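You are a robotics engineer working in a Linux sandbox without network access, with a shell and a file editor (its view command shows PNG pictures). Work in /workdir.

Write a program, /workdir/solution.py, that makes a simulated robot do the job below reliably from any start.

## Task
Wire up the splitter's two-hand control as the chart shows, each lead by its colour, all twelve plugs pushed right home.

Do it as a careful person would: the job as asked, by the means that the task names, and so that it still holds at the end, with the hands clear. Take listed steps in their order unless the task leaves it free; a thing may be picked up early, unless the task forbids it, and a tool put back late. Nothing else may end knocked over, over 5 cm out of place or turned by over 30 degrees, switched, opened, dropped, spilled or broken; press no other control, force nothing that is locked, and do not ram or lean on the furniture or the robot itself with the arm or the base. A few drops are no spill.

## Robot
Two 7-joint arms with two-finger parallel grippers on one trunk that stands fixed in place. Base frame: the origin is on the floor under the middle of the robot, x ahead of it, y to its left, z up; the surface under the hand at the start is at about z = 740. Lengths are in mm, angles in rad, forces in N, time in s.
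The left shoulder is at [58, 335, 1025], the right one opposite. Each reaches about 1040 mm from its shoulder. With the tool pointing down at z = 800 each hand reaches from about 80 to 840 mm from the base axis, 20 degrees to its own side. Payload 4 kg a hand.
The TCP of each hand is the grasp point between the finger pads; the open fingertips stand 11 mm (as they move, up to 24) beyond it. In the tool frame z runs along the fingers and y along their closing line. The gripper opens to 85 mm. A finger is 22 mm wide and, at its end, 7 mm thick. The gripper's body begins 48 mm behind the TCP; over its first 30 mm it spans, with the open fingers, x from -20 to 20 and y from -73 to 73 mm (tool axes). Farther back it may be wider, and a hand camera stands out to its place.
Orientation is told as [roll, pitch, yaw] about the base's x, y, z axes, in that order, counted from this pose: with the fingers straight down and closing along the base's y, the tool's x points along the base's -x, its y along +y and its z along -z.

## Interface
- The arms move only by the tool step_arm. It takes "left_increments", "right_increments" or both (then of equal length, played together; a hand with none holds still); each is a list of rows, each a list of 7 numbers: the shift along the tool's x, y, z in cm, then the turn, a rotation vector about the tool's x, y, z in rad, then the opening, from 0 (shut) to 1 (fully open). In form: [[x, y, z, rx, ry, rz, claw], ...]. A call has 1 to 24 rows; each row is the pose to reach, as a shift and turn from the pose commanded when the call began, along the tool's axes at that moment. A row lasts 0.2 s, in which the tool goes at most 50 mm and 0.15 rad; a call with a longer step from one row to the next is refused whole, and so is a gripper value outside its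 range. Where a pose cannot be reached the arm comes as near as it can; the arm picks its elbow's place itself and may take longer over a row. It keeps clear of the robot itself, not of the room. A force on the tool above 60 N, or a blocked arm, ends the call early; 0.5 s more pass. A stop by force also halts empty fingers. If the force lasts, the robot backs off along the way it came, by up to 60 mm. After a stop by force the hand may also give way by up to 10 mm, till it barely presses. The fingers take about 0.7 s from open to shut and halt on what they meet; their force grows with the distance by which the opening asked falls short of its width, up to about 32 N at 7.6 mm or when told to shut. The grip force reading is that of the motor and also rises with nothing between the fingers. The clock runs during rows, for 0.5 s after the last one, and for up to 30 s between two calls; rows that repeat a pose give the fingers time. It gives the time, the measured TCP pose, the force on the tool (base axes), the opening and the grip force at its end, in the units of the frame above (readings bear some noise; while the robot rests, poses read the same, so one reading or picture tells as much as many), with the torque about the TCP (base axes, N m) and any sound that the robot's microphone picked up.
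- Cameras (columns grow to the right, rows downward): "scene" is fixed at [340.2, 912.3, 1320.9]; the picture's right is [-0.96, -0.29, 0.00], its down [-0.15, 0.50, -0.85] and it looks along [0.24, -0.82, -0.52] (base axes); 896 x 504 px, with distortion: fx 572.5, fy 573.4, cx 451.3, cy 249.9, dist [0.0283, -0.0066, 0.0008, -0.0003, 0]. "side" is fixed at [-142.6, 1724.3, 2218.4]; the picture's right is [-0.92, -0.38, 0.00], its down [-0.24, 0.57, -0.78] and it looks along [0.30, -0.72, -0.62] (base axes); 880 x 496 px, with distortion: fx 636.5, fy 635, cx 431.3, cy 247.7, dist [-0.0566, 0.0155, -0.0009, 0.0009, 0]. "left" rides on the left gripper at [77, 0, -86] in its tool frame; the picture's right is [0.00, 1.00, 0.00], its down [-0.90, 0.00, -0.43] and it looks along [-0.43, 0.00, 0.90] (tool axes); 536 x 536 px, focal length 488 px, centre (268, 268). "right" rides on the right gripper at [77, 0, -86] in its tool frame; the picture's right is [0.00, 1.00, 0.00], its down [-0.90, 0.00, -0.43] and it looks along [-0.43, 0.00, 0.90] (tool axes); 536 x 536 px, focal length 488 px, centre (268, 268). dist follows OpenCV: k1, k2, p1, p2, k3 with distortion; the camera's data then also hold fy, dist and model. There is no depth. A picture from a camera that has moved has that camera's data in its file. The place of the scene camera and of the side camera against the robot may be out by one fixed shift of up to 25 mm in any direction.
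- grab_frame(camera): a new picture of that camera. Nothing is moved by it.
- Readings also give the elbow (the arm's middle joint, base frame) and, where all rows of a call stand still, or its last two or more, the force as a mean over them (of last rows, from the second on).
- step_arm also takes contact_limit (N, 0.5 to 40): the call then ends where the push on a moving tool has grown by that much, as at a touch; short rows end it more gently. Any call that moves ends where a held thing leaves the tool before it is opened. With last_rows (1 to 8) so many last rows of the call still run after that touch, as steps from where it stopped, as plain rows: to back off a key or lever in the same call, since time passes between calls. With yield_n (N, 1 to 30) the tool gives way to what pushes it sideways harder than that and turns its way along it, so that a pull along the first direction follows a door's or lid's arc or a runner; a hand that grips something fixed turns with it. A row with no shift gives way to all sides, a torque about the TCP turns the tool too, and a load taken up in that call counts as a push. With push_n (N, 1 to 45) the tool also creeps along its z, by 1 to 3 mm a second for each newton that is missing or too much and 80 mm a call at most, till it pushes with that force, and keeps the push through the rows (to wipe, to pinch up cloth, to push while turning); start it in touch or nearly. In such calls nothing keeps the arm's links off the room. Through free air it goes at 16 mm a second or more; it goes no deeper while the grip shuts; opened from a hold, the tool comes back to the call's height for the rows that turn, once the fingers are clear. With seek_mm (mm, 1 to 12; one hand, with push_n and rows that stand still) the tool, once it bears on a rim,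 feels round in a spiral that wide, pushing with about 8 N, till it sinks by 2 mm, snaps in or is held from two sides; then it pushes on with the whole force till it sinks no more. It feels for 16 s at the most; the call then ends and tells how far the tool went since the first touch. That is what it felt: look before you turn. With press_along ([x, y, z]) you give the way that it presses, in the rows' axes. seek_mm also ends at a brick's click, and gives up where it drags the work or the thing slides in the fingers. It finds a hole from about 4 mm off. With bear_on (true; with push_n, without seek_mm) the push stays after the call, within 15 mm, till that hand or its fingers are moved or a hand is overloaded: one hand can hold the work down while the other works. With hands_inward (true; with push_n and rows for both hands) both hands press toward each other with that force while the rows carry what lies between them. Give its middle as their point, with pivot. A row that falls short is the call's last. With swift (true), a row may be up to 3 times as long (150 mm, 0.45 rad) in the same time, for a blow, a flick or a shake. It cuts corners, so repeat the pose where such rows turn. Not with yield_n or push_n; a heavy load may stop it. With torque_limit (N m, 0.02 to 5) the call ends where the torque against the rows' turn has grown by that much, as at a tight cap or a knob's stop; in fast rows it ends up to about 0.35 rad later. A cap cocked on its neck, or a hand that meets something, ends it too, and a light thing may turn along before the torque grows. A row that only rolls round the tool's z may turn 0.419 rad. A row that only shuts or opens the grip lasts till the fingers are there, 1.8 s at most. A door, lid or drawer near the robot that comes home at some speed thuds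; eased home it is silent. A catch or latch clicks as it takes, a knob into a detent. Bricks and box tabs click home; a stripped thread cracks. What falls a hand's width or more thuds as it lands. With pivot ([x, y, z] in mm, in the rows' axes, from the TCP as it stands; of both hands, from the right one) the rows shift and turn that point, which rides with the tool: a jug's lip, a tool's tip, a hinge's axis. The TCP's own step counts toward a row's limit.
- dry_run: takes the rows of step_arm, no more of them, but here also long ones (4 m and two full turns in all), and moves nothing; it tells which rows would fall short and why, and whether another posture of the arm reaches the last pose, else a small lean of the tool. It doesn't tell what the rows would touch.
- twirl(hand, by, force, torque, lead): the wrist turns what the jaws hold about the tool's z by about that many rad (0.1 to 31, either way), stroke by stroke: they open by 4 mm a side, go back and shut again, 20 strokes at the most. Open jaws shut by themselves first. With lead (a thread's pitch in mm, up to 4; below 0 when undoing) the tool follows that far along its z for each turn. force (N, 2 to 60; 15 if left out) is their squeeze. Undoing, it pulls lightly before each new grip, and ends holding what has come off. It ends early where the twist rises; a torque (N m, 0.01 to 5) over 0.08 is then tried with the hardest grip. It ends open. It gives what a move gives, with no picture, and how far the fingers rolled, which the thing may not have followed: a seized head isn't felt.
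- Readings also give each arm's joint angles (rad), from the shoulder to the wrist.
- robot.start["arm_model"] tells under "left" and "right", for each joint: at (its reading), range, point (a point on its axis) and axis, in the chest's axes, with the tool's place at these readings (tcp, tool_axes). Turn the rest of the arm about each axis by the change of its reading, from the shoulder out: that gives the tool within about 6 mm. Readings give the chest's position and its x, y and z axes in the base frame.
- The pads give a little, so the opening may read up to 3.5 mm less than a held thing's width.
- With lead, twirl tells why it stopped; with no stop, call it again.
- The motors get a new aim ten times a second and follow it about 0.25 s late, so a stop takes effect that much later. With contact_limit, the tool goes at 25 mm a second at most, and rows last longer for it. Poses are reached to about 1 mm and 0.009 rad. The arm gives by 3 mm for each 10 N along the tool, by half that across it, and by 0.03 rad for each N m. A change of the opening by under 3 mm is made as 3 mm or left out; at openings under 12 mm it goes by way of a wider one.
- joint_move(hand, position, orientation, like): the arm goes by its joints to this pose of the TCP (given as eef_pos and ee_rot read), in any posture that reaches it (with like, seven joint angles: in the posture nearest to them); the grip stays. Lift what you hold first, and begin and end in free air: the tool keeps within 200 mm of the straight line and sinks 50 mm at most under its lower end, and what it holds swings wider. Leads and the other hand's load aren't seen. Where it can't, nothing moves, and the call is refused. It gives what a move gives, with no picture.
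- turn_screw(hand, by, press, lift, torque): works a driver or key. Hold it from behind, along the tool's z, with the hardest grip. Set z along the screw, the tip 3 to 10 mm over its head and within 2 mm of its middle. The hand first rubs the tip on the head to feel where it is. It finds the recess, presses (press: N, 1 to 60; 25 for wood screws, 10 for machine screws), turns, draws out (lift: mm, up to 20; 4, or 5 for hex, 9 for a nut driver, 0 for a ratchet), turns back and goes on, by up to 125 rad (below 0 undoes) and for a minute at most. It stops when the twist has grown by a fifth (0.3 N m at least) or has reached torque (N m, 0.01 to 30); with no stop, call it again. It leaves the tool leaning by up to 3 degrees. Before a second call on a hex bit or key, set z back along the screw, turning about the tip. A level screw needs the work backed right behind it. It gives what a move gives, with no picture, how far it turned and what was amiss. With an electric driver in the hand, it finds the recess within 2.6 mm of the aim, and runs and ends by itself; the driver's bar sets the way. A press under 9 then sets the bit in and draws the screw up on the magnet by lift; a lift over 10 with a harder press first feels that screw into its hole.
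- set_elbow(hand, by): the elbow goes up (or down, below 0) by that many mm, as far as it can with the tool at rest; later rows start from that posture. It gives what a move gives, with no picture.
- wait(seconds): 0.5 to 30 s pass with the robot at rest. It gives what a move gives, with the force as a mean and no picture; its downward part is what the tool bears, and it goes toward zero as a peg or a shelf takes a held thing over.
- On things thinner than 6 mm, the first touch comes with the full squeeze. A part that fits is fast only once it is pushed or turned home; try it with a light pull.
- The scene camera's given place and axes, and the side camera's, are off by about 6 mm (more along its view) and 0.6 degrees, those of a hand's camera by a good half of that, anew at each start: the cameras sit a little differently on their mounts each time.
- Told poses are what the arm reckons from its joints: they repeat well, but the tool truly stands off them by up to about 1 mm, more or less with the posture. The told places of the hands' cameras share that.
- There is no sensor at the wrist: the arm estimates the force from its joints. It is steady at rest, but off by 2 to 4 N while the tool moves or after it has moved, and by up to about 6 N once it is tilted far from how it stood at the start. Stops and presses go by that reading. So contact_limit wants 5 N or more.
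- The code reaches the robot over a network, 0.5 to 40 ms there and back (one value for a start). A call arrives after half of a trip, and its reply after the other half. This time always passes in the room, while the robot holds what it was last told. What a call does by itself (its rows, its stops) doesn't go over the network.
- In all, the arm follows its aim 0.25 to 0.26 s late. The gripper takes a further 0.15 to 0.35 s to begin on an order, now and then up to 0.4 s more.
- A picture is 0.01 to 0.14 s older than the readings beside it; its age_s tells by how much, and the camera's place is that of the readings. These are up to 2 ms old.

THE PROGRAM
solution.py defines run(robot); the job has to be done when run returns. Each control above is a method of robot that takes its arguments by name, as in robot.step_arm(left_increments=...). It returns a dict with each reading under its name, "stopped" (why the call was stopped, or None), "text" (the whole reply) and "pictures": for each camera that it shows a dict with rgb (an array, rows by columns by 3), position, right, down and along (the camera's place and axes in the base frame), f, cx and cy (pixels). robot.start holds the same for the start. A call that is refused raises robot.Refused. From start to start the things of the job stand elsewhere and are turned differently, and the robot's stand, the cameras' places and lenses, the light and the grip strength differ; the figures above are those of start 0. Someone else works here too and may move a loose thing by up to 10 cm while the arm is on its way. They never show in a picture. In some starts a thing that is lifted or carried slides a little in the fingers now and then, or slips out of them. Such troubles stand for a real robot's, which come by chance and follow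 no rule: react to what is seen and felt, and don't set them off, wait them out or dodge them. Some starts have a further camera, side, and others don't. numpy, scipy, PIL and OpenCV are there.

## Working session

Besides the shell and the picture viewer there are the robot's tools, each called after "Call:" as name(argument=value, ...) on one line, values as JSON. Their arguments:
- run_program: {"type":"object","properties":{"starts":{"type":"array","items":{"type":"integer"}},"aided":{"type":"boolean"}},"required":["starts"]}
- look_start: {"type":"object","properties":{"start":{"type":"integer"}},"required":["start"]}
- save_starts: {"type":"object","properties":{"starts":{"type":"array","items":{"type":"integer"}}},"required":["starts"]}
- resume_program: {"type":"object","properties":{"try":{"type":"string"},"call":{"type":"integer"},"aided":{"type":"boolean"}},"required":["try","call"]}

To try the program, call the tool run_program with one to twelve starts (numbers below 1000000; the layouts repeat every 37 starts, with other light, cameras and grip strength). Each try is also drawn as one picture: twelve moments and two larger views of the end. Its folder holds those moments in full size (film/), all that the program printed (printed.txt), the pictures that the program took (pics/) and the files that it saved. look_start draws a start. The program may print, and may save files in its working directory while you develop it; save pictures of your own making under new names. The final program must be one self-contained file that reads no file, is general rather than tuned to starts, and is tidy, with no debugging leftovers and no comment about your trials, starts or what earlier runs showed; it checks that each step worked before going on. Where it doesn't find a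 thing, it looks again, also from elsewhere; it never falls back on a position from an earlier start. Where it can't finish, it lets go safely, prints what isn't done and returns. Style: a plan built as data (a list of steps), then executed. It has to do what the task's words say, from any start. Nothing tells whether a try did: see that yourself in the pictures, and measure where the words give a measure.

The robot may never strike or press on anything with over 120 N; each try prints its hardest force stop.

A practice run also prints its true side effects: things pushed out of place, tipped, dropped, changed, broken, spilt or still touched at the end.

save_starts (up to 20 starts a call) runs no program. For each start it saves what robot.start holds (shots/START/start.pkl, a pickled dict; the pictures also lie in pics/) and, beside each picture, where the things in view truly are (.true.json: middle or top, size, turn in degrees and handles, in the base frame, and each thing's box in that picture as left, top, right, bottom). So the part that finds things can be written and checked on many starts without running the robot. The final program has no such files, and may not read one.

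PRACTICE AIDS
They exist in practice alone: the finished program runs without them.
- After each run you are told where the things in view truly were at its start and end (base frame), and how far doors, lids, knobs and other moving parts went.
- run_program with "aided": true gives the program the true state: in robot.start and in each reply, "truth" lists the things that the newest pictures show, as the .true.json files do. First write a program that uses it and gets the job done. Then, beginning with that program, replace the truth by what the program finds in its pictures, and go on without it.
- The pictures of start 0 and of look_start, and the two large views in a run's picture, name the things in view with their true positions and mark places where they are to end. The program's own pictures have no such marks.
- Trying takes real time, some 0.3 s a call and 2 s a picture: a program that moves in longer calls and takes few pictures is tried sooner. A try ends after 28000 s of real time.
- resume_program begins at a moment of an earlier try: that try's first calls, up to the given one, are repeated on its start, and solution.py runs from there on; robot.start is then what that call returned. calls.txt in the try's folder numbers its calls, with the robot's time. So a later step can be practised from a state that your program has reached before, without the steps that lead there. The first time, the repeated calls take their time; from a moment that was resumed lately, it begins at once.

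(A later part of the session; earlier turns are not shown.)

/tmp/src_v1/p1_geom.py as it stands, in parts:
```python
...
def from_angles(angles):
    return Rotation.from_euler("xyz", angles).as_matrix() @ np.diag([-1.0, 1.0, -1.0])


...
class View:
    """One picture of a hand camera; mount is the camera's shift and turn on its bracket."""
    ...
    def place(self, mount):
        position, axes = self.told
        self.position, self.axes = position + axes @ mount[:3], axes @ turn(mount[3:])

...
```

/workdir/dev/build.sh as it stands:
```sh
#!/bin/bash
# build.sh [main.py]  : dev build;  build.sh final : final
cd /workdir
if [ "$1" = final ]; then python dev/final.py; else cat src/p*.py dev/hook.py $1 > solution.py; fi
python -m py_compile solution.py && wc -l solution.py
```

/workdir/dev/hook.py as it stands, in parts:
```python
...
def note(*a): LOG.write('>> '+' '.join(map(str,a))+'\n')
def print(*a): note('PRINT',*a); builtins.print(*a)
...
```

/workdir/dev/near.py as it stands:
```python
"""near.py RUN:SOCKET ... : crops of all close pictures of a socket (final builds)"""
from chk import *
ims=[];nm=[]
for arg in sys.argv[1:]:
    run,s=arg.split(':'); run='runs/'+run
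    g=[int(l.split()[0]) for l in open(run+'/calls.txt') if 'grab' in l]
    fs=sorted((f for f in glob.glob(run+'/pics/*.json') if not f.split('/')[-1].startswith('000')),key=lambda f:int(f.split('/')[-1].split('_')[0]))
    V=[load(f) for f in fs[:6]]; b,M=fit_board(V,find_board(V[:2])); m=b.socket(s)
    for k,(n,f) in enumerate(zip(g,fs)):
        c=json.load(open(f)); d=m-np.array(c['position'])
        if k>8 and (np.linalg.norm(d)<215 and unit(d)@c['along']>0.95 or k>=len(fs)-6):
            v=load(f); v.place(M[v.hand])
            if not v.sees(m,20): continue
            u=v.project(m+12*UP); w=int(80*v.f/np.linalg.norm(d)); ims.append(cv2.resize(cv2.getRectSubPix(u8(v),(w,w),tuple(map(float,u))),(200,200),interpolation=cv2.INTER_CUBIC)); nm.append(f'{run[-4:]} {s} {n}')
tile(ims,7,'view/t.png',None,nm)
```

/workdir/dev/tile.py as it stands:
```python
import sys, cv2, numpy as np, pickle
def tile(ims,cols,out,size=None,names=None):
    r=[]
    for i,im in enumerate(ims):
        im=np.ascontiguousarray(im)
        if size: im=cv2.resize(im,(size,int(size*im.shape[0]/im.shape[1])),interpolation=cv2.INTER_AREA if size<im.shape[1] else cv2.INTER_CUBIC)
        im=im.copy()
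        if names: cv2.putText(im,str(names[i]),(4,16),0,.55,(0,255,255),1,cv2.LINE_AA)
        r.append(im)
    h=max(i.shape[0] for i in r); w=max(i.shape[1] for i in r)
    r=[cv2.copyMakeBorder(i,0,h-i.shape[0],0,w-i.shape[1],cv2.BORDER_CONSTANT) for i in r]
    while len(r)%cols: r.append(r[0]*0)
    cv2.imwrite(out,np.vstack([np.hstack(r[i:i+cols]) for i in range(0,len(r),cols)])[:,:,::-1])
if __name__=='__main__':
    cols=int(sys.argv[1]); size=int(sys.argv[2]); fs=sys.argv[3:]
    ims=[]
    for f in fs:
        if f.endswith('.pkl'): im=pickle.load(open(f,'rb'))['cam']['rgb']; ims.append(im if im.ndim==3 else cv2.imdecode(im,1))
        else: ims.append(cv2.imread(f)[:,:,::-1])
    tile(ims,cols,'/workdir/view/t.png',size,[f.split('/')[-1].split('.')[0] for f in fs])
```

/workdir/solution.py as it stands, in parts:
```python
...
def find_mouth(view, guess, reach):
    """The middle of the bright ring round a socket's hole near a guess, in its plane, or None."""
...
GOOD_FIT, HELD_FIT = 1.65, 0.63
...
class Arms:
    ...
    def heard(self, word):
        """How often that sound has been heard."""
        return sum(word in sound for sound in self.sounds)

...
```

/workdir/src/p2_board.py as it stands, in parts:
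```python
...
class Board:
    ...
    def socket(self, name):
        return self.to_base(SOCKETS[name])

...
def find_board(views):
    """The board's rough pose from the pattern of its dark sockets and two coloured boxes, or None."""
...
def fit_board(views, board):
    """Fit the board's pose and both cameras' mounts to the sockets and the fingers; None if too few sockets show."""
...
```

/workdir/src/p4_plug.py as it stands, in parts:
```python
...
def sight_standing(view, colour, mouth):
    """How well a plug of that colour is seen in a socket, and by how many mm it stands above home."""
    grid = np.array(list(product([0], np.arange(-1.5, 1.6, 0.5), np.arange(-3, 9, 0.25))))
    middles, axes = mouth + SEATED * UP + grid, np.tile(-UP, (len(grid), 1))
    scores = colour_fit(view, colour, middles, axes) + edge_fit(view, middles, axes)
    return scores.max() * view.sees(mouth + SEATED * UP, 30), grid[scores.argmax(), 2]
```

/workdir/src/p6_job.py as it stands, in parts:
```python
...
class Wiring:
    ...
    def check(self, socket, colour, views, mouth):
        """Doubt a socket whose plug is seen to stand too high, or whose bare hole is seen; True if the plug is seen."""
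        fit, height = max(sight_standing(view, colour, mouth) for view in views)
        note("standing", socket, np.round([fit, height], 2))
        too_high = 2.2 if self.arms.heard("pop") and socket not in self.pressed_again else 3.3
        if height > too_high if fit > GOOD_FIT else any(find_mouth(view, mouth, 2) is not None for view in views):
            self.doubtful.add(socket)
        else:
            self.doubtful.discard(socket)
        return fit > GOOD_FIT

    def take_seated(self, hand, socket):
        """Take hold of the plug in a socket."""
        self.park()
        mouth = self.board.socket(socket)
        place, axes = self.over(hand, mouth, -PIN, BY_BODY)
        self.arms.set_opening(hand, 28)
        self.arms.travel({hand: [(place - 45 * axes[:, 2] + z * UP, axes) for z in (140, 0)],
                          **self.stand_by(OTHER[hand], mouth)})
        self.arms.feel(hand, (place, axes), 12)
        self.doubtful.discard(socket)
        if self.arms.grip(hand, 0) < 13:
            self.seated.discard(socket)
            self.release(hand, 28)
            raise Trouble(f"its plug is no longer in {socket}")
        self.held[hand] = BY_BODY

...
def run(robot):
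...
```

View /workdir/view/t1.png

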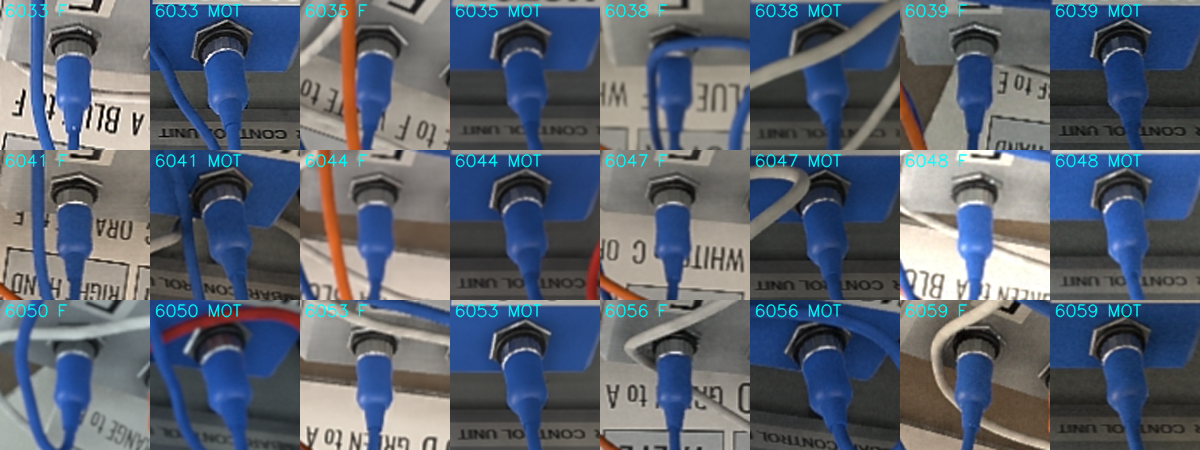

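View /workdir/view/t.png

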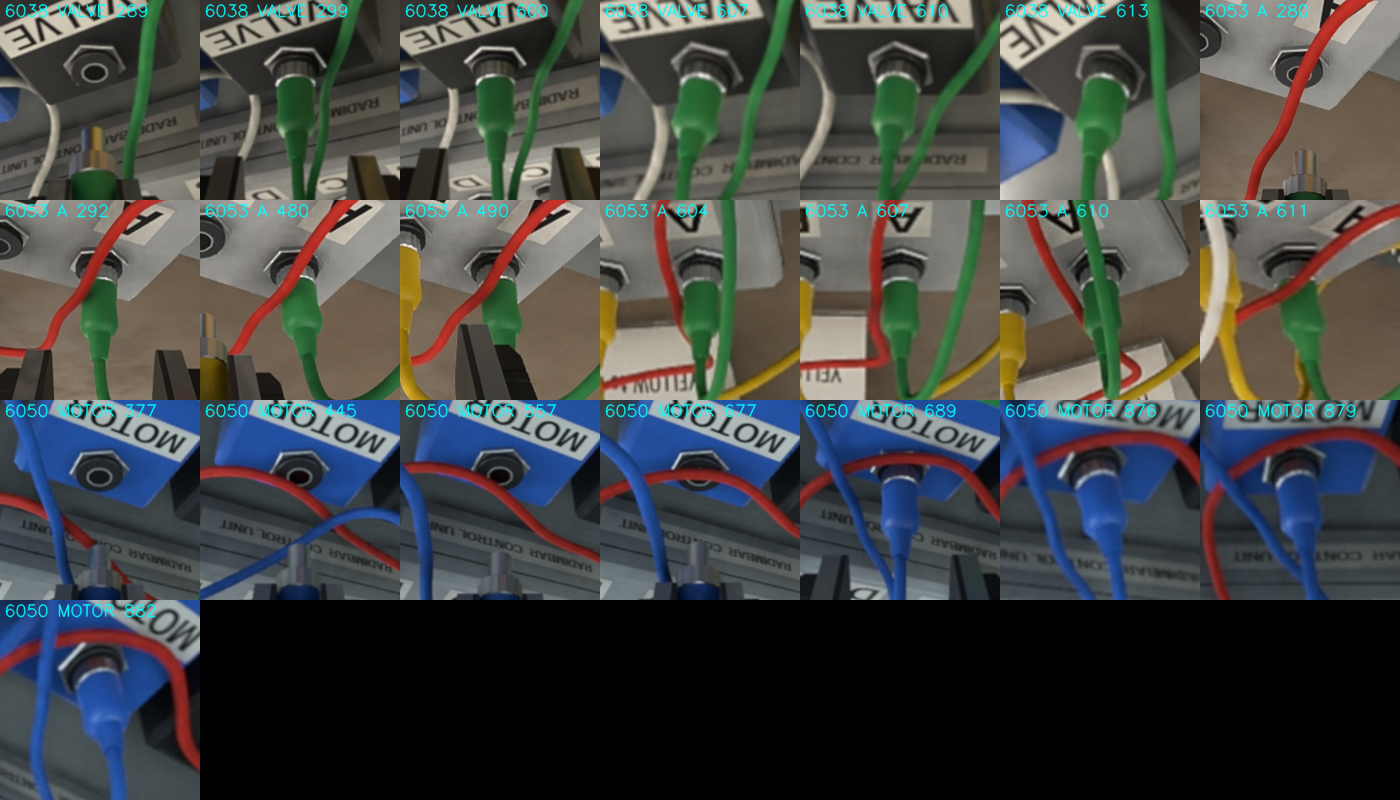

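```bash
cd /workdir; cat > dev/t49.py <<'E'
"""heights of all plugs in the last six views, per view, for final-build runs"""
from lib import *
from multiprocessing import Pool
from PIL import Image
CH={'yellow':('LEFT HAND','B'),'red':('STOP','D'),'green':('VALVE','A'),'blue':('MOTOR','F'),'white':('RAM LIMIT','C'),'orange':('RIGHT HAND','E')}
def cam(c): return np.array(c['position'],float),Rotation.from_matrix(np.column_stack([c[k] for k in('right','down','along')])).as_matrix()
def one(run):
    st=pickle.load(open(f'shots/{run.split("start")[1]}/start.pkl','rb'))
    def load(f):
        c=json.load(open(f)); c['rgb']=np.asarray(Image.open(f[:-5]+'.png').convert('RGB')); h='left' if 'left' in f.split('/')[-1] else 'right'
        p0,R0=cam(st['pictures'][h]); t0,A0=np.array(st[h+'_eef_pos']),from_angles(st[h+'_ee_rot']); p,R=cam(c); A=R@R0.T@A0
        return View(h,(p-A@A0.T@(p0-t0),A),c,np.zeros(6))
    fs=sorted((f for f in glob.glob(run+'/pics/*.json') if not f.split('/')[-1].startswith('000')),key=lambda f:int(f.split('/')[-1].split('_')[0]))
    V=[load(f) for f in fs[:6]]; b,M=fit_board(V,find_board(V[:2])); E=[load(f) for f in fs[-6:]]
    for v in E: v.place(M[v.hand])
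    return run,{s:[sight_standing(v,c,b.socket(s)) for v in E] for c in CH for s in CH[c]}
if __name__=='__main__':
    with Pool(6) as p: R=p.map(one,sys.argv[1:])
    pickle.dump(R,open('/tmp/t49.pkl','wb'))
    if len(R)==1:
        for s,L in R[0][1].items(): print(f'{s:11}',' '.join(f'{h:5.2f}({f:.2f})' for f,h in L))
E
ls shots | grep -c '^6'
```

```text
1
```

Call:
save_starts(starts=[6038])

```text
shots/6038: start.pkl, pics/000_scene.true.json, pics/000_right.true.json, pics/000_left.true.json, pics/000_side.true.json
```

```bash
cd /workdir; python dev/t49.py runs/064_start6038
```

```text
LEFT HAND    0.00(2.04) -3.00(-0.00) -1.75(1.97) -3.00(-0.00) -3.00(-0.00) -3.00(-0.00)
B            1.00(1.88)  0.00(1.73) -0.25(1.92) -0.25(1.80)  1.75(1.57)  0.50(1.90)
STOP         1.00(1.87) -3.00(-0.00) -0.25(1.96) -3.00(-0.00)  5.50(0.00) -3.00(-0.00)
D            2.25(1.68)  0.75(1.33)  0.50(1.62)  1.00(1.38)  3.25(0.98)  1.25(1.13)
VALVE        2.00(1.82) -3.00(-0.00)  0.25(1.70)  0.25(0.00)  4.75(1.85)  0.00(0.00)
A            0.75(1.81)  0.25(0.00) -0.50(1.89) -0.25(0.00)  3.25(1.29)  1.00(1.76)
MOTOR       -3.00(-0.00)  2.75(1.50)  1.50(0.00)  1.75(1.54)  4.50(0.00)  1.25(1.36)
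F           -0.25(0.00)  1.00(1.60) -0.50(0.00)  1.25(1.59)  6.00(0.93)  1.25(1.51)
RAM LIMIT   -3.00(-0.00)  0.75(1.28) -3.00(-0.00)  1.25(1.10) -3.00(-0.00)  5.25(0.00)
C            7.00(0.79)  7.50(0.74)  5.25(0.75)  6.75(0.63)  6.75(0.63)  0.75(1.14)
RIGHT HAND  -3.00(-0.00)  0.00(1.98) -3.00(-0.00)  0.50(1.91) -3.00(-0.00) -3.00(-0.00)
E            3.25(1.61)  1.25(1.34)  1.25(1.70)  2.00(1.55)  4.25(0.96)  0.50(1.93)
```

Call:
save_starts(starts=[5994,5997,6000,6003,6006,6009,6012,6015,6018,6020,6024,6027])

```text
shots/5994: start.pkl, pics/000_scene.true.json, pics/000_right.true.json, pics/000_left.true.json, pics/000_side.true.json
shots/5997: start.pkl, pics/000_scene.true.json, pics/000_right.true.json, pics/000_left.true.json, pics/000_side.true.json
shots/6000: start.pkl, pics/000_scene.true.json, pics/000_right.true.json, pics/000_left.true.json, pics/000_side.true.json
shots/6003: start.pkl, pics/000_scene.true.json, pics/000_right.true.json, pics/000_left.true.json, pics/000_side.true.json
shots/6006: start.pkl, pics/000_scene.true.json, pics/000_right.true.json, pics/000_left.true.json, pics/000_side.true.json
shots/6009: start.pkl, pics/000_scene.true.json, pics/000_right.true.json, pics/000_left.true.json, pics/000_side.true.json
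shots/6012: start.pkl, pics/000_scene.true.json, pics/000_right.true.json, pics/000_left.true.json, pics/000_side.true.json
shots/6015: start.pkl, pics/000_scene.true.json, pics/000_right.true.json, pics/000_left.true.json, pics/000_side.true.json
shots/6018: start.pkl, pics/000_scene.true.json, pics/000_right.true.json, pics/000_left.true.json, pics/000_side.true.json
shots/6020: start.pkl, pics/000_scene.true.json, pics/000_right.true.json, pics/000_left.true.json, pics/000_side.true.json
shots/6024: start.pkl, pics/000_scene.true.json, pics/000_right.true.json, pics/000_left.true.json, pics/000_side.true.json
shots/6027: start.pkl, pics/000_scene.true.json, pics/000_right.true.json, pics/000_left.true.json, pics/000_side.true.json
```

Call:
save_starts(starts=[6033,6035,6039,6041,6044,6047,6048,6050,6053,6056,6059])

```text
shots/6033: start.pkl, pics/000_scene.true.json, pics/000_right.true.json, pics/000_left.true.json, pics/000_side.true.json
shots/6035: start.pkl, pics/000_scene.true.json, pics/000_right.true.json, pics/000_left.true.json, pics/000_side.true.json
shots/6039: start.pkl, pics/000_scene.true.json, pics/000_right.true.json, pics/000_left.true.json, pics/000_side.true.json
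shots/6041: start.pkl, pics/000_scene.true.json, pics/000_right.true.json, pics/000_left.true.json, pics/000_side.true.json
shots/6044: start.pkl, pics/000_scene.true.json, pics/000_right.true.json, pics/000_left.true.json, pics/000_side.true.json
shots/6047: start.pkl, pics/000_scene.true.json, pics/000_right.true.json, pics/000_left.true.json, pics/000_side.true.json
shots/6048: start.pkl, pics/000_scene.true.json, pics/000_right.true.json, pics/000_left.true.json, pics/000_side.true.json
shots/6050: start.pkl, pics/000_scene.true.json, pics/000_right.true.json, pics/000_left.true.json, pics/000_side.true.json
shots/6053: start.pkl, pics/000_scene.true.json, pics/000_right.true.json, pics/000_left.true.json, pics/000_side.true.json
shots/6056: start.pkl, pics/000_scene.true.json, pics/000_right.true.json, pics/000_left.true.json, pics/000_side.true.json
shots/6059: start.pkl, pics/000_scene.true.json, pics/000_right.true.json, pics/000_left.true.json, pics/000_side.true.json
```

```bash
cd /workdir; python dev/t49.py runs/061_* runs/064_*; python - <<'E'
import pickle,numpy as np
R=pickle.load(open('/tmp/t49.pkl','rb')); old=[];new=[];none=0
for run,D in R:
    for s,L in D.items():
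        H=[h for f,h in L if f>1.65]
        if not H: none+=1; continue
        old.append(max(L)[1]); new.append(np.median(H))
for n,x in(('best',old),('median',new)):
    x=np.array(x); print(n,len(x),x.mean().round(2),x.std().round(2),np.sort(x)[-8:],(x>2.2).sum(),(x>3.3).sum())
print('unseen',none)
E
```

```text
best 244 0.69 0.79 [2.5  2.5  2.5  2.75 2.75 3.   3.25 4.75] 11 1
median 244 0.68 0.7 [2.375 2.5   2.625 2.625 2.625 2.625 2.875 3.   ] 11 0
unseen 44
```

```bash
cd /workdir; python - <<'E'
p='src/p6_job.py'; s=open(p).read()
old=s[s.index("        fit, height = max(sight_standing("):s.index("    def take_seated(")]
new='''        sightings = [sight_standing(view, colour, mouth) for view in views]
        heights = [height for fit, height in sightings if fit > GOOD_FIT]
        note("standing", socket, np.round(heights, 2))
        too_high = 2.2 if self.arms.heard("pop") and socket not in self.pressed_again else 3.3
        if np.median(heights) > too_high if heights else any(find_mouth(view, mouth, 2) is not None for view in views):
            self.doubtful.add(socket)
        else:
            self.doubtful.discard(socket)
        return bool(heights)

'''
open(p,'w').write(s.replace(old,new))
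E
dev/build.sh final; cp solution.py dev/final_v4.py; diff dev/final_v3.py solution.py; grep -c "note\|# dev" solution.py; awk 'length>120' solution.py | wc -l
```

```text
1379 solution.py
1174c1174,1175
<         fit, height = max(sight_standing(view, colour, mouth) for view in views)
---
>         sightings = [sight_standing(view, colour, mouth) for view in views]
>         heights = [height for fit, height in sightings if fit > GOOD_FIT]
1176c1177
<         if height > too_high if fit > GOOD_FIT else any(find_mouth(view, mouth, 2) is not None for view in views):
---
>         if np.median(heights) > too_high if heights else any(find_mouth(view, mouth, 2) is not None for view in views):
1180c1181
<         return fit > GOOD_FIT
---
>         return bool(heights)
0
0
```

Call:
run_program(starts=[6069,6073,6079,6082,6088,6091,6095,6097,6099,6100,6102,6104])

```text
start 6069: the program ran to its end; ended at 1098 s after 602 calls; force stops 0; side effects: none; picture: runs/068_start6069/film.png
truly, at the start (base frame, mm): green lead middle [578.0, 296.0, 743.0]; green plug middle [453.0, 317.0, 747.0], turned -92.0 degrees; green plug middle [451.0, 283.0, 747.0], turned -92.0 degrees; yellow lead middle [506.0, -473.0, 743.0]; yellow plug middle [381.0, -449.0, 747.0], turned -93.0 degrees; yellow plug middle [379.0, -483.0, 747.0], turned -93.0 degrees; white lead middle [625.0, 203.0, 745.0]; white plug middle [542.0, 230.0, 747.0], turned -99.0 degrees; white plug middle [536.0, 197.0, 747.0], turned -99.0 degrees; red lead middle [626.0, -330.0, 743.0]; red plug middle [502.0, -302.0, 747.0], turned -95.0 degrees; red plug middle [499.0, -336.0, 747.0], turned -95.0 degrees; orange lead middle [537.0, 425.0, 743.0]; orange plug middle [413.0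, 399.0, 747.0], turned -71.0 degrees; orange plug middle [424.0, 367.0, 747.0], turned -71.0 degrees; blue lead middle [512.0, -360.0, 743.0]
truly, at the end (base frame, mm): green lead middle [605.0, 64.0, 812.0]; green plug middle [532.0, -11.0, 796.0], turned 163.0 degrees; green plug middle [649.0, 55.0, 812.0], turned -24.0 degrees; yellow lead middle [639.0, 111.0, 806.0]; yellow plug middle [532.0, 145.0, 796.0], turned -160.0 degrees; yellow plug middle [649.0, 13.0, 812.0], turned -18.0 degrees; white lead middle [639.0, -134.0, 826.0]; white plug middle [649.0, -29.0, 812.0], turned -79.0 degrees; white plug middle [532.0, -167.0, 796.0], turned -133.0 degrees; red lead middle [643.0, 40.0, 821.0]; red plug middle [532.0, 67.0, 796.0], turned -157.0 degrees; red plug middle [649.0, -71.0, 812.0], turned -16.0 degrees; orange lead middle [637.0, -214.0, 807.0]; orange plug middle [649.0, -113.0, 812.0], turned -166.0 degrees; orange plug middle [532.0, -245.0, 796.0], turned -21.0 degrees; blue lead middle [586.0, -122.0, 807.0]

start 6073: the program ran to its end; ended at 1088 s after 603 calls; force stops 0; side effects: none; picture: runs/068_start6073/film.png
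truly, at the start (base frame, mm): green lead middle [615.0, 396.0, 743.0]; green plug middle [489.0, 415.0, 747.0], turned -91.0 degrees; green plug middle [489.0, 381.0, 747.0], turned -91.0 degrees; yellow lead middle [698.0, -440.0, 743.0]; yellow plug middle [578.0, -399.0, 747.0], turned -101.0 degrees; yellow plug middle [571.0, -432.0, 747.0], turned -101.0 degrees; white lead middle [533.0, 312.0, 743.0]; white plug middle [411.0, 340.0, 747.0], turned -102.0 degrees; white plug middle [404.0, 307.0, 747.0], turned -102.0 degrees; red lead middle [515.0, -234.0, 743.0]; red plug middle [406.0, -169.0, 747.0], turned -113.0 degrees; red plug middle [392.0, -200.0, 747.0], turned -113.0 degrees; orange lead middle [656.0, 579.0, 743.0]; orange plug middle [531.0, 554.0, 747.0], turned -71.0 degrees; orange plug middle [542.0, 522.0, 747.0], turned -71.0 degrees; blue lead middle [516.0, -312.0, 743.0]
truly, at the end (base frame, mm): green lead middle [551.0, 138.0, 818.0]; green plug middle [649.0, 155.0, 812.0], turned 1.0 degrees; green plug middle [532.0, 89.0, 796.0], turned -77.0 degrees; yellow lead middle [637.0, 213.0, 805.0]; yellow plug middle [532.0, 245.0, 796.0], turned -157.0 degrees; yellow plug middle [649.0, 113.0, 812.0], turned -9.0 degrees; white lead middle [578.0, 2.0, 814.0]; white plug middle [532.0, -67.0, 796.0], turned -24.0 degrees; white plug middle [649.0, 70.0, 812.0], turned -46.0 degrees; red lead middle [580.0, 97.0, 825.0]; red plug middle [649.0, 29.0, 812.0], turned -101.0 degrees; red plug middle [532.0, 167.0, 796.0], turned -179.0 degrees; orange lead middle [591.0, -90.0, 809.0]; orange plug middle [532.0, -145.0, 796.0], turned -3.0 degrees; orange plug middle [649.0, -13.0, 812.0], turned -72.0 degrees; blue lead middle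 [606.0, -56.0, 802.0]

start 6079: the program ran to its end; ended at 1114 s after 619 calls; force stops 0; side effects: none; picture: runs/068_start6079/film.png
truly, at the start (base frame, mm): green lead middle [657.0, 417.0, 743.0]; green plug middle [537.0, 460.0, 747.0], turned -102.0 degrees; green plug middle [530.0, 427.0, 747.0], turned -102.0 degrees; yellow lead middle [640.0, -356.0, 743.0]; yellow plug middle [514.0, -340.0, 747.0], turned -90.0 degrees; yellow plug middle [514.0, -374.0, 747.0], turned -90.0 degrees; white lead middle [538.0, 396.0, 743.0]; white plug middle [411.0, 393.0, 747.0], turned -56.0 degrees; white plug middle [429.0, 364.0, 747.0], turned -56.0 degrees; red lead middle [561.0, -232.0, 743.0]; red plug middle [454.0, -162.0, 747.0], turned -115.0 degrees; red plug middle [440.0, -193.0, 747.0], turned -115.0 degrees; orange lead middle [577.0, 530.0, 743.0]; orange plug middle [467.0, 595.0, 747.0], turned -113.0 degrees; orange plug middle [454.0, 563.0, 747.0], turned -113.0 degrees; blue lead middle [522.0, -321.0, 746.0]
truly, at the end (base frame, mm): green lead middle [555.0, 190.0, 810.0]; green plug middle [649.0, 205.0, 812.0], turned -1.0 degrees; green plug middle [532.0, 139.0, 796.0], turned -81.0 degrees; yellow lead middle [567.0, 232.0, 829.0]; yellow plug middle [649.0, 163.0, 812.0], turned -103.0 degrees; yellow plug middle [532.0, 295.0, 796.0], turned -177.0 degrees; white lead middle [586.0, 39.0, 812.0]; white plug middle [532.0, -17.0, 796.0], turned -41.0 degrees; white plug middle [649.0, 121.0, 812.0], turned -94.0 degrees; red lead middle [642.0, 191.0, 818.0]; red plug middle [532.0, 217.0, 796.0], turned -157.0 degrees; red plug middle [649.0, 79.0, 812.0], turned -7.0 degrees; orange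 lead middle [638.0, -62.0, 805.0]; orange plug middle [649.0, 37.0, 812.0], turned -157.0 degrees; orange plug middle [532.0, -95.0, 796.0], turned -23.0 degrees; blue lead middle [611.0, -15.0, 801.0]

start 6082: the program ran to its end; ended at 1113 s after 610 calls; force stops 0; side effects: none; picture: runs/068_start6082/film.png
truly, at the start (base frame, mm): green lead middle [659.0, 377.0, 743.0]; green plug middle [533.0, 356.0, 747.0], turned -73.0 degrees; green plug middle [543.0, 324.0, 747.0], turned -73.0 degrees; yellow lead middle [663.0, -500.0, 743.0]; yellow plug middle [547.0, -445.0, 747.0], turned -108.0 degrees; yellow plug middle [537.0, -478.0, 747.0], turned -108.0 degrees; white lead middle [533.0, 261.0, 744.0]; white plug middle [407.0, 261.0, 747.0], turned -87.0 degrees; white plug middle [409.0, 227.0, 747.0], turned -87.0 degrees; red lead middle [659.0, -326.0, 743.0]; red plug middle [555.0, -253.0, 747.0], turned -117.0 degrees; red plug middle [539.0, -283.0, 747.0], turned -117.0 degrees; orange lead middle [624.0, 455.0, 743.0]; orange plug middle [497.0, 453.0, 747.0], turned -81.0 degrees; orange plug middle [502.0, 419.0, 747.0], turned -81.0 degrees; blue lead middle [499.0, -384.0, 743.0]
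truly, at the end (base frame, mm): green lead middle [609.0, 117.0, 810.0]; green plug middle [532.0, 39.0, 796.0], turned -163.0 degrees; green plug middle [649.0, 105.0, 812.0], turned -23.0 degrees; yellow lead middle [565.0, 131.0, 829.0]; yellow plug middle [649.0, 63.0, 812.0], turned -102.0 degrees; yellow plug middle [532.0, 195.0, 796.0], turned -179.0 degrees; white lead middle [650.0, -87.0, 819.0]; white plug middle [649.0, 20.0, 812.0], turned -138.0 degrees; white plug middle [532.0, -117.0, 796.0], turned -53.0 degrees; red lead middle [643.0, 90.0, 824.0]; red plug middle [532.0, 117.0, 796.0], turned -156.0 degrees; red plug middle [649.0, -20.0, 812.0], turned -15.0 degrees; orange lead middle [588.0, -138.0, 809.0]; orange plug middle [532.0, -195.0, 796.0], turned -2.0 degrees; orange plug middle [649.0, -63.0, 812.0], turned -73.0 degrees; blue lead middle [560.0, -86.0, 811.0]

start 6088: the program ran to its end; ended at 1163 s after 637 calls; force stops 0; side effects: none; picture: runs/068_start6088/film.png
truly, at the start (base frame, mm): green lead middle [719.0, 301.0, 744.0]; green plug middle [593.0, 318.0, 747.0], turned -94.0 degrees; green plug middle [592.0, 286.0, 747.0], turned -88.0 degrees; yellow lead middle [712.0, -440.0, 743.0]; yellow plug middle [598.0, -496.0, 747.0], turned -56.0 degrees; yellow plug middle [617.0, -524.0, 747.0], turned -56.0 degrees; white lead middle [583.0, 259.0, 743.0]; white plug middle [457.0, 237.0, 747.0], turned -52.0 degrees; white plug middle [478.0, 211.0, 747.0], turned -52.0 degrees; red lead middle [678.0, -343.0, 743.0]; red plug middle [575.0, -296.0, 747.0], turned -74.0 degrees; red plug middle [584.0, -329.0, 747.0], turned -74.0 degrees; orange lead middle [680.0, 361.0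, 746.0]; orange plug middle [568.0, 421.0, 747.0], turned -114.0 degrees; orange plug middle [557.0, 392.0, 747.0], turned -111.0 degrees; blue lead middle [591.0, -313.0, 746.0]
truly, at the end (base frame, mm): green lead middle [653.0, 60.0, 808.0]; green plug middle [582.0, -11.0, 796.0], turned -159.0 degrees; green plug middle [699.0, 55.0, 812.0], turned -22.0 degrees; yellow lead middle [631.0, 87.0, 809.0]; yellow plug middle [699.0, 13.0, 812.0], turned -104.0 degrees; yellow plug middle [582.0, 145.0, 796.0], turned -174.0 degrees; white lead middle [667.0, -124.0, 828.0]; white plug middle [699.0, -30.0, 812.0], turned -2.0 degrees; white plug middle [582.0, -167.0, 796.0], turned -69.0 degrees; red lead middle [622.0, -52.0, 826.0]; red plug middle [582.0, 66.0, 796.0], turned 60.0 degrees; red plug middle [699.0, -70.0, 813.0], turned -112.0 degrees; orange lead middle [631.0, -189.0, 812.0]; orange plug middle [582.0, -245.0, 796.0], turned -3.0 degrees; orange plug middle [699.0, -113.0, 812.0], turned -82.0 degrees; blue lead middle [617.0, -165.0, 810.0]
let_hang: stopped in row 7 (right hand): the held thing left the tool; the commanded pose is now the measured one.

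start 6091: the program ran to its end; ended at 1178 s after 656 calls; force stops 0; side effects: none; picture: runs/068_start6091/film.png
truly, at the start (base frame, mm): green lead middle [633.0, 367.0, 743.0]; green plug middle [507.0, 387.0, 747.0], turned -91.0 degrees; green plug middle [506.0, 353.0, 747.0], turned -91.0 degrees; yellow lead middle [532.0, -391.0, 747.0]; yellow plug middle [409.0, -431.0, 747.0], turned -65.0 degrees; yellow plug middle [428.0, -463.0, 747.0], turned -62.0 degrees; white lead middle [513.0, 259.0, 744.0]; white plug middle [401.0, 240.0, 747.0], turned -94.0 degrees; white plug middle [398.0, 206.0, 747.0], turned -94.0 degrees; red lead middle [561.0, -305.0, 744.0]; red plug middle [439.0, -253.0, 747.0], turned -106.0 degrees; red plug middle [442.0, -288.0, 747.0], turned -110.0 degrees; orange lead middle [555.0, 541.0, 743.0]; orange plug middle [438.0, 489.0, 747.0], turned -58.0 degrees; orange plug middle [456.0, 460.0, 747.0], turned -58.0 degrees; blue lead middle [557.0, -407.0, 749.0]
truly, at the end (base frame, mm): green lead middle [608.0, 116.0, 809.0]; green plug middle [532.0, 39.0, 796.0], turned -164.0 degrees; green plug middle [649.0, 105.0, 812.0], turned -22.0 degrees; yellow lead middle [639.0, 162.0, 808.0]; yellow plug middle [532.0, 195.0, 796.0], turned -156.0 degrees; yellow plug middle [649.0, 63.0, 812.0], turned -11.0 degrees; white lead middle [626.0, -54.0, 839.0]; white plug middle [532.0, -117.0, 796.0], turned 124.0 degrees; white plug middle [649.0, 21.0, 812.0], turned -91.0 degrees; red lead middle [640.0, 90.0, 828.0]; red plug middle [532.0, 117.0, 796.0], turned -159.0 degrees; red plug middle [649.0, -21.0, 812.0], turned -10.0 degrees; orange lead middle [637.0, -162.0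, 805.0]; orange plug middle [649.0, -63.0, 812.0], turned -162.0 degrees; orange plug middle [532.0, -195.0, 796.0], turned -24.0 degrees; blue lead middle [559.0, -103.0, 813.0]
pick_up: something is in the way of the fingers.
pick_up: something is in the way of the fingers.

start 6095: the program ran to its end; ended at 1076 s after 596 calls; force stops 0; side effects: none; picture: runs/068_start6095/film.png
truly, at the start (base frame, mm): green lead middle [576.0, 448.0, 743.0]; green plug middle [449.0, 464.0, 747.0], turned -90.0 degrees; green plug middle [449.0, 430.0, 747.0], turned -90.0 degrees; yellow lead middle [669.0, -401.0, 743.0]; yellow plug middle [561.0, -333.0, 747.0], turned -114.0 degrees; yellow plug middle [547.0, -364.0, 747.0], turned -114.0 degrees; white lead middle [514.0, 361.0, 743.0]; white plug middle [392.0, 390.0, 747.0], turned -103.0 degrees; white plug middle [385.0, 357.0, 747.0], turned -103.0 degrees; red lead middle [506.0, -225.0, 743.0]; red plug middle [387.0, -179.0, 747.0], turned -101.0 degrees; red plug middle [380.0, -213.0, 747.0], turned -107.0 degrees; orange lead middle [622.0, 576.0, 743.0]; orange plug middle [499.0, 606.0, 747.0], turned -96.0 degrees; orange plug middle [495.0, 572.0, 747.0], turned -96.0 degrees; blue lead middle [599.0, -208.0, 745.0]
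truly, at the end (base frame, mm): green lead middle [554.0, 188.0, 811.0]; green plug middle [649.0, 205.0, 812.0], turned -3.0 degrees; green plug middle [532.0, 139.0, 796.0], turned -89.0 degrees; yellow lead middle [634.0, 264.0, 805.0]; yellow plug middle [532.0, 295.0, 796.0], turned -156.0 degrees; yellow plug middle [649.0, 163.0, 812.0], turned 11.0 degrees; white lead middle [568.0, 49.0, 801.0]; white plug middle [532.0, -17.0, 796.0], turned -24.0 degrees; white plug middle [649.0, 120.0, 812.0], turned -44.0 degrees; red lead middle [635.0, 191.0, 813.0]; red plug middle [532.0, 217.0, 796.0], turned -155.0 degrees; red plug middle [649.0, 79.0, 812.0], turned 9.0 degrees; orange lead middle [637.0, -62.0, 805.0]; orange plug middle [649.0, 37.0, 812.0], turned -163.0 degrees; orange plug middle [532.0, -95.0, 796.0], turned -23.0 degrees; blue lead middle [607.0, -8.0, 802.0]

start 6097: the program ran to its end; ended at 1091 s after 610 calls; force stops 0; side effects: none; picture: runs/068_start6097/film.png
truly, at the start (base frame, mm): green lead middle [588.0, 294.0, 743.0]; green plug middle [463.0, 315.0, 747.0], turned -93.0 degrees; green plug middle [461.0, 282.0, 747.0], turned -86.0 degrees; yellow lead middle [574.0, -561.0, 743.0]; yellow plug middle [486.0, -468.0, 747.0], turned -129.0 degrees; yellow plug middle [465.0, -495.0, 747.0], turned -129.0 degrees; white lead middle [506.0, 243.0, 743.0]; white plug middle [378.0, 254.0, 747.0], turned -86.0 degrees; white plug middle [382.0, 220.0, 747.0], turned -85.0 degrees; red lead middle [666.0, -342.0, 743.0]; red plug middle [542.0, -312.0, 747.0], turned -96.0 degrees; red plug middle [538.0, -346.0, 747.0], turned -96.0 degrees; orange lead middle [602.0, 447.0, 743.0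]; orange plug middle [475.0, 433.0, 747.0], turned -76.0 degrees; orange plug middle [484.0, 400.0, 747.0], turned -76.0 degrees; blue lead middle [498.0, -358.0, 743.0]
truly, at the end (base frame, mm): green lead middle [604.0, 57.0, 801.0]; green plug middle [532.0, -11.0, 796.0], turned 163.0 degrees; green plug middle [649.0, 55.0, 812.0], turned -23.0 degrees; yellow lead middle [568.0, 79.0, 830.0]; yellow plug middle [649.0, 13.0, 812.0], turned -102.0 degrees; yellow plug middle [532.0, 145.0, 796.0], turned -178.0 degrees; white lead middle [642.0, -141.0, 821.0]; white plug middle [649.0, -30.0, 812.0], turned -167.0 degrees; white plug middle [532.0, -167.0, 796.0], turned -21.0 degrees; red lead middle [577.0, -3.0, 828.0]; red plug middle [649.0, -71.0, 812.0], turned -100.0 degrees; red plug middle [532.0, 67.0, 796.0], turned 179.0 degrees; orange lead middle [562.0, -179.0, 830.0]; orange plug middle [532.0, -245.0, 796.0], turned 2.0 degrees; orange plug middle [649.0, -113.0, 812.0], turned -84.0 degrees; blue lead middle [603.0, -172.0, 810.0]

start 6099: the program ran to its end; ended at 1087 s after 598 calls; force stops 0; side effects: none; picture: runs/068_start6099/film.png
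truly, at the start (base frame, mm): green lead middle [546.0, 350.0, 743.0]; green plug middle [420.0, 370.0, 747.0], turned -91.0 degrees; green plug middle [420.0, 336.0, 747.0], turned -91.0 degrees; yellow lead middle [641.0, -454.0, 743.0]; yellow plug middle [514.0, -468.0, 747.0], turned -76.0 degrees; yellow plug middle [522.0, -501.0, 747.0], turned -76.0 degrees; white lead middle [497.0, 257.0, 743.0]; white plug middle [381.0, 249.0, 747.0], turned -98.0 degrees; white plug middle [377.0, 215.0, 747.0], turned -98.0 degrees; red lead middle [559.0, -255.0, 744.0]; red plug middle [431.0, -239.0, 747.0], turned -81.0 degrees; red plug middle [436.0, -273.0, 747.0], turned -81.0 degrees; orange lead middle [615.0, 400.0, 743.0]; orange plug middle [508.0, 468.0, 747.0], turned -115.0 degrees; orange plug middle [494.0, 437.0, 747.0], turned -115.0 degrees; blue lead middle [579.0, -382.0, 743.0]
truly, at the end (base frame, mm): green lead middle [608.0, 109.0, 805.0]; green plug middle [532.0, 39.0, 796.0], turned 162.0 degrees; green plug middle [649.0, 105.0, 812.0], turned -23.0 degrees; yellow lead middle [639.0, 161.0, 807.0]; yellow plug middle [532.0, 195.0, 796.0], turned -160.0 degrees; yellow plug middle [649.0, 63.0, 812.0], turned -17.0 degrees; white lead middle [577.0, -59.0, 810.0]; white plug middle [649.0, 20.0, 812.0], turned 116.0 degrees; white plug middle [532.0, -117.0, 796.0], turned 96.0 degrees; red lead middle [646.0, 81.0, 821.0]; red plug middle [532.0, 117.0, 796.0], turned -136.0 degrees; red plug middle [649.0, -20.0, 812.0], turned -43.0 degrees; orange lead middle [635.0, -164.0, 805.0]; orange plug middle [649.0, -63.0, 812.0], turned -179.0 degrees; orange plug middle [532.0, -195.0, 796.0], turned -22.0 degrees; blue lead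 middle [560.0, -88.0, 811.0]

start 6100: the program ran to its end; ended at 1080 s after 596 calls; force stops 0; side effects: none; picture: runs/068_start6100/film.png
truly, at the start (base frame, mm): green lead middle [541.0, 180.0, 762.0]; green plug middle [422.0, 201.0, 747.0], turned -92.0 degrees; green plug middle [421.0, 167.0, 747.0], turned -92.0 degrees; yellow lead middle [692.0, -521.0, 743.0]; yellow plug middle [575.0, -469.0, 747.0], turned -107.0 degrees; yellow plug middle [566.0, -501.0, 747.0], turned -107.0 degrees; white lead middle [581.0, 281.0, 743.0]; white plug middle [453.0, 279.0, 747.0], turned -81.0 degrees; white plug middle [458.0, 245.0, 747.0], turned -81.0 degrees; red lead middle [558.0, -325.0, 743.0]; red plug middle [433.0, -296.0, 747.0], turned -95.0 degrees; red plug middle [430.0, -330.0, 747.0], turned -95.0 degrees; orange lead middle [585.0, 377.0, 743.0]; orange plug middle [457.0, 374.0, 747.0], turned -81.0 degrees; orange plug middle [463.0, 341.0, 747.0], turned -81.0 degrees; blue lead middle [560.0, -381.0, 743.0]
truly, at the end (base frame, mm): green lead middle [693.0, -19.0, 840.0]; green plug middle [582.0, -11.0, 796.0], turned 165.0 degrees; green plug middle [699.0, 55.0, 812.0], turned 77.0 degrees; yellow lead middle [682.0, 113.0, 807.0]; yellow plug middle [582.0, 145.0, 796.0], turned -156.0 degrees; yellow plug middle [699.0, 13.0, 812.0], turned 13.0 degrees; white lead middle [626.0, -83.0, 813.0]; white plug middle [582.0, -167.0, 796.0], turned -2.0 degrees; white plug middle [699.0, -29.0, 812.0], turned -77.0 degrees; red lead middle [691.0, 39.0, 816.0]; red plug middle [582.0, 67.0, 796.0], turned -157.0 degrees; red plug middle [699.0, -71.0, 812.0], turned -11.0 degrees; orange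 lead middle [687.0, -212.0, 805.0]; orange plug middle [699.0, -113.0, 812.0], turned -165.0 degrees; orange plug middle [582.0, -245.0, 796.0], turned -23.0 degrees; blue lead middle [615.0, -150.0, 832.0]

start 6102: the program ran to its end; ended at 1086 s after 592 calls; force stops 0; side effects: none; picture: runs/068_start6102/film.png
truly, at the start (base frame, mm): green lead middle [637.0, 233.0, 744.0]; green plug middle [540.0, 312.0, 747.0], turned -123.0 degrees; green plug middle [530.0, 301.0, 747.0], turned -120.0 degrees; yellow lead middle [557.0, -446.0, 744.0]; yellow plug middle [447.0, -511.0, 747.0], turned -53.0 degrees; yellow plug middle [468.0, -538.0, 747.0], turned -52.0 degrees; white lead middle [593.0, 230.0, 745.0]; white plug middle [464.0, 230.0, 747.0], turned -87.0 degrees; white plug middle [471.0, 204.0, 747.0], turned -82.0 degrees; red lead middle [638.0, -378.0, 743.0]; red plug middle [528.0, -314.0, 747.0], turned -114.0 degrees; red plug middle [515.0, -345.0, 747.0], turned -113.0 degrees; orange lead middle [536.0, 360.0, 743.0]; orange plug middle [429.0, 429.0, 747.0], turned -115.0 degrees; orange plug middle [414.0, 398.0, 747.0], turned -115.0 degrees; blue lead middle [541.0, -328.0, 745.0]
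truly, at the end (base frame, mm): green lead middle [605.0, 65.0, 802.0]; green plug middle [532.0, -11.0, 796.0], turned 173.0 degrees; green plug middle [649.0, 55.0, 812.0], turned 9.0 degrees; yellow lead middle [635.0, 115.0, 814.0]; yellow plug middle [532.0, 145.0, 796.0], turned -154.0 degrees; yellow plug middle [649.0, 13.0, 812.0], turned 7.0 degrees; white lead middle [644.0, -140.0, 821.0]; white plug middle [649.0, -29.0, 812.0], turned -163.0 degrees; white plug middle [532.0, -167.0, 796.0], turned -25.0 degrees; red lead middle [579.0, -6.0, 828.0]; red plug middle [649.0, -71.0, 812.0], turned -101.0 degrees; red plug middle [532.0, 67.0, 796.0], turned -178.0 degrees; orange lead middle [638.0, -212.0, 806.0]; orange plug middle [649.0, -113.0, 812.0], turned -164.0 degrees; orange plug middle [532.0, -245.0, 796.0], turned -23.0 degrees; blue lead middle [613.0, -170.0, 811.0]

start 6104: the program ran to its end; ended at 1076 s after 601 calls; force stops 0; side effects: none; picture: runs/068_start6104/film.png
truly, at the start (base frame, mm): green lead middle [656.0, 335.0, 743.0]; green plug middle [537.0, 371.0, 747.0], turned -107.0 degrees; green plug middle [527.0, 338.0, 747.0], turned -107.0 degrees; yellow lead middle [620.0, -450.0, 743.0]; yellow plug middle [499.0, -410.0, 747.0], turned -100.0 degrees; yellow plug middle [492.0, -444.0, 747.0], turned -100.0 degrees; white lead middle [663.0, 271.0, 768.0]; white plug middle [564.0, 285.0, 747.0], turned -109.0 degrees; white plug middle [553.0, 253.0, 747.0], turned -109.0 degrees; red lead middle [662.0, -284.0, 743.0]; red plug middle [536.0, -268.0, 747.0], turned -89.0 degrees; red plug middle [536.0, -302.0, 747.0], turned -89.0 degrees; orange lead middle [570.0, 518.0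, 743.0]; orange plug middle [448.0, 481.0, 747.0], turned -66.0 degrees; orange plug middle [462.0, 450.0, 747.0], turned -66.0 degrees; blue lead middle [501.0, -318.0, 743.0]
truly, at the end (base frame, mm): green lead middle [554.0, 96.0, 830.0]; green plug middle [649.0, 105.0, 812.0], turned -22.0 degrees; green plug middle [532.0, 39.0, 796.0], turned -36.0 degrees; yellow lead middle [634.0, 163.0, 805.0]; yellow plug middle [532.0, 195.0, 796.0], turned -157.0 degrees; yellow plug middle [649.0, 63.0, 812.0], turned 11.0 degrees; white lead middle [634.0, -94.0, 801.0]; white plug middle [649.0, 20.0, 812.0], turned -76.0 degrees; white plug middle [532.0, -117.0, 796.0], turned 118.0 degrees; red lead middle [567.0, 50.0, 825.0]; red plug middle [649.0, -20.0, 812.0], turned -91.0 degrees; red plug middle [532.0, 117.0, 796.0], turned -180.0 degrees; orange lead middle [584.0, -141.0, 810.0]; orange plug middle [532.0, -195.0, 796.0], turned -2.0 degrees; orange plug middle [649.0, -63.0, 812.0], turned -74.0 degrees; blue lead middle [566.0, -111.0, 813.0]
```

```bash
cd /workdir; ls -d runs/06[4-8]* | cut -c6-8 | uniq -c; cmp solution.py dev/final_v4.py && cmp solution.py runs/068_start6104/solution.py && echo same; python dev/chk.py runs/068_* 2>&1 | cut -d'|' -f1; cp view/t.png view/t1.png; python dev/near.py 068_start6088:D
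```

```text
     12 064
     12 068
same
068_start6069  F end 1.50(1.9) close 2.00(2.0); MOTOR end 0.50(1.7) close 1.50(1.7); 
068_start6073  F end 1.00(2.0) close -0.75(2.0); MOTOR end 0.75(1.4) close 0.50(1.7); 
068_start6079  F end 0.75(2.0) close 0.25(1.9); MOTOR end 0.75(1.7) close 0.75(1.8); 
068_start6082  F end 0.75(1.9) close 0.75(2.0); MOTOR end 0.50(1.8) close 2.00(1.7); 
068_start6088  F end 0.25(2.0) close 0.75(1.7); MOTOR end -0.25(1.8) close 1.25(1.8); 
068_start6091  F end -0.75(2.0) close -1.00(1.0); MOTOR end -1.50(1.7) close -0.25(1.8); 
068_start6095  F end 1.00(2.0) close 0.00(1.9); MOTOR end 0.50(1.7) close 0.75(1.9); 
068_start6097  F end 0.25(1.9) close 0.50(2.0); MOTOR end -0.25(1.8) close 0.50(1.8); 
068_start6099  F end 1.25(2.0) close -1.00(2.1); MOTOR end 0.75(1.8) close 0.75(1.8); 
068_start6100  F end 0.25(2.0) close 1.00(2.0); MOTOR end 1.50(1.7) close 1.50(1.3); 
068_start6102  F end 0.75(2.0) close 0.50(1.9); MOTOR end 0.00(1.8) close 0.00(1.8); 
068_start6104  F end 0.75(2.0) close 0.00(2.0); MOTOR end 0.50(1.8) close 1.00(1.9); 
```

View /workdir/view/t1.png

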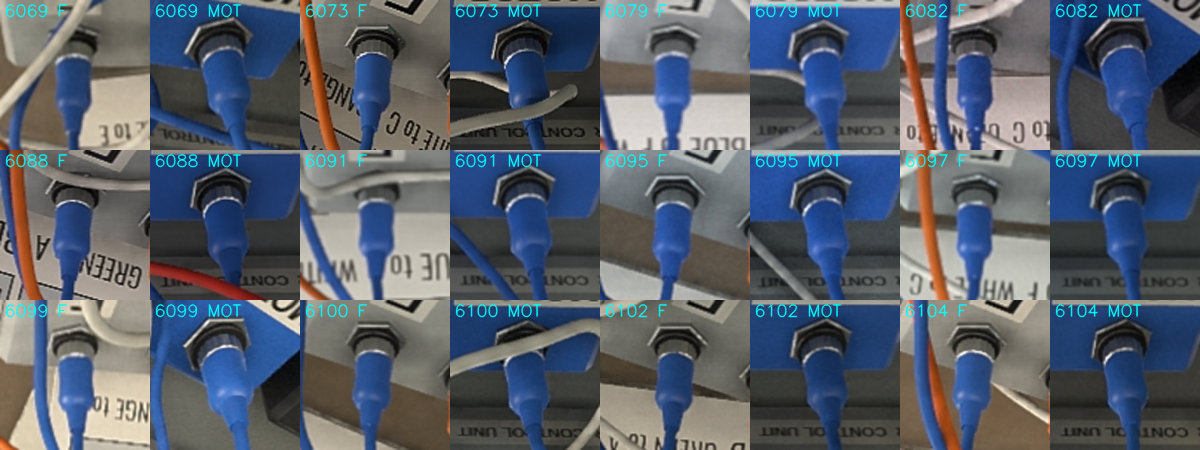

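View /workdir/view/t.png

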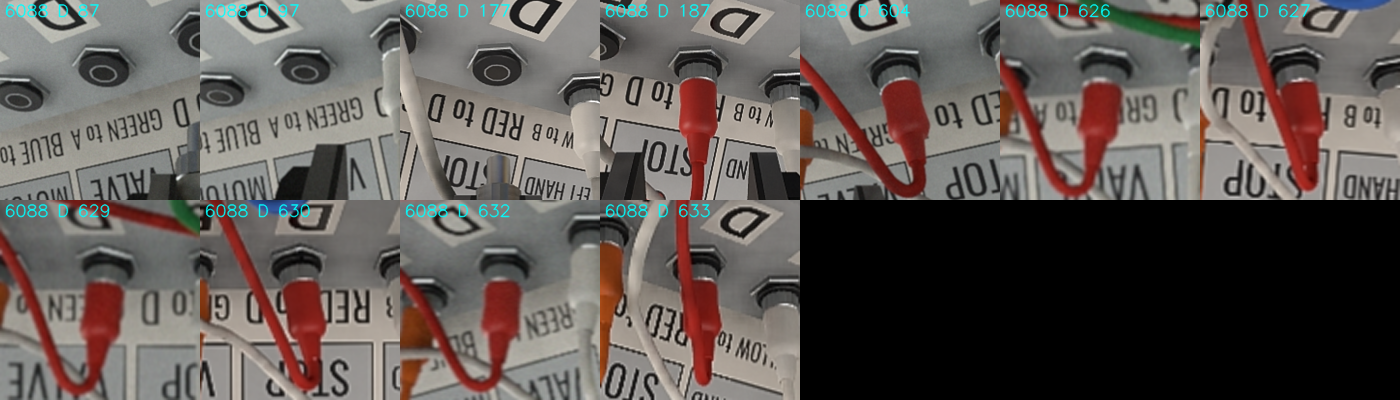

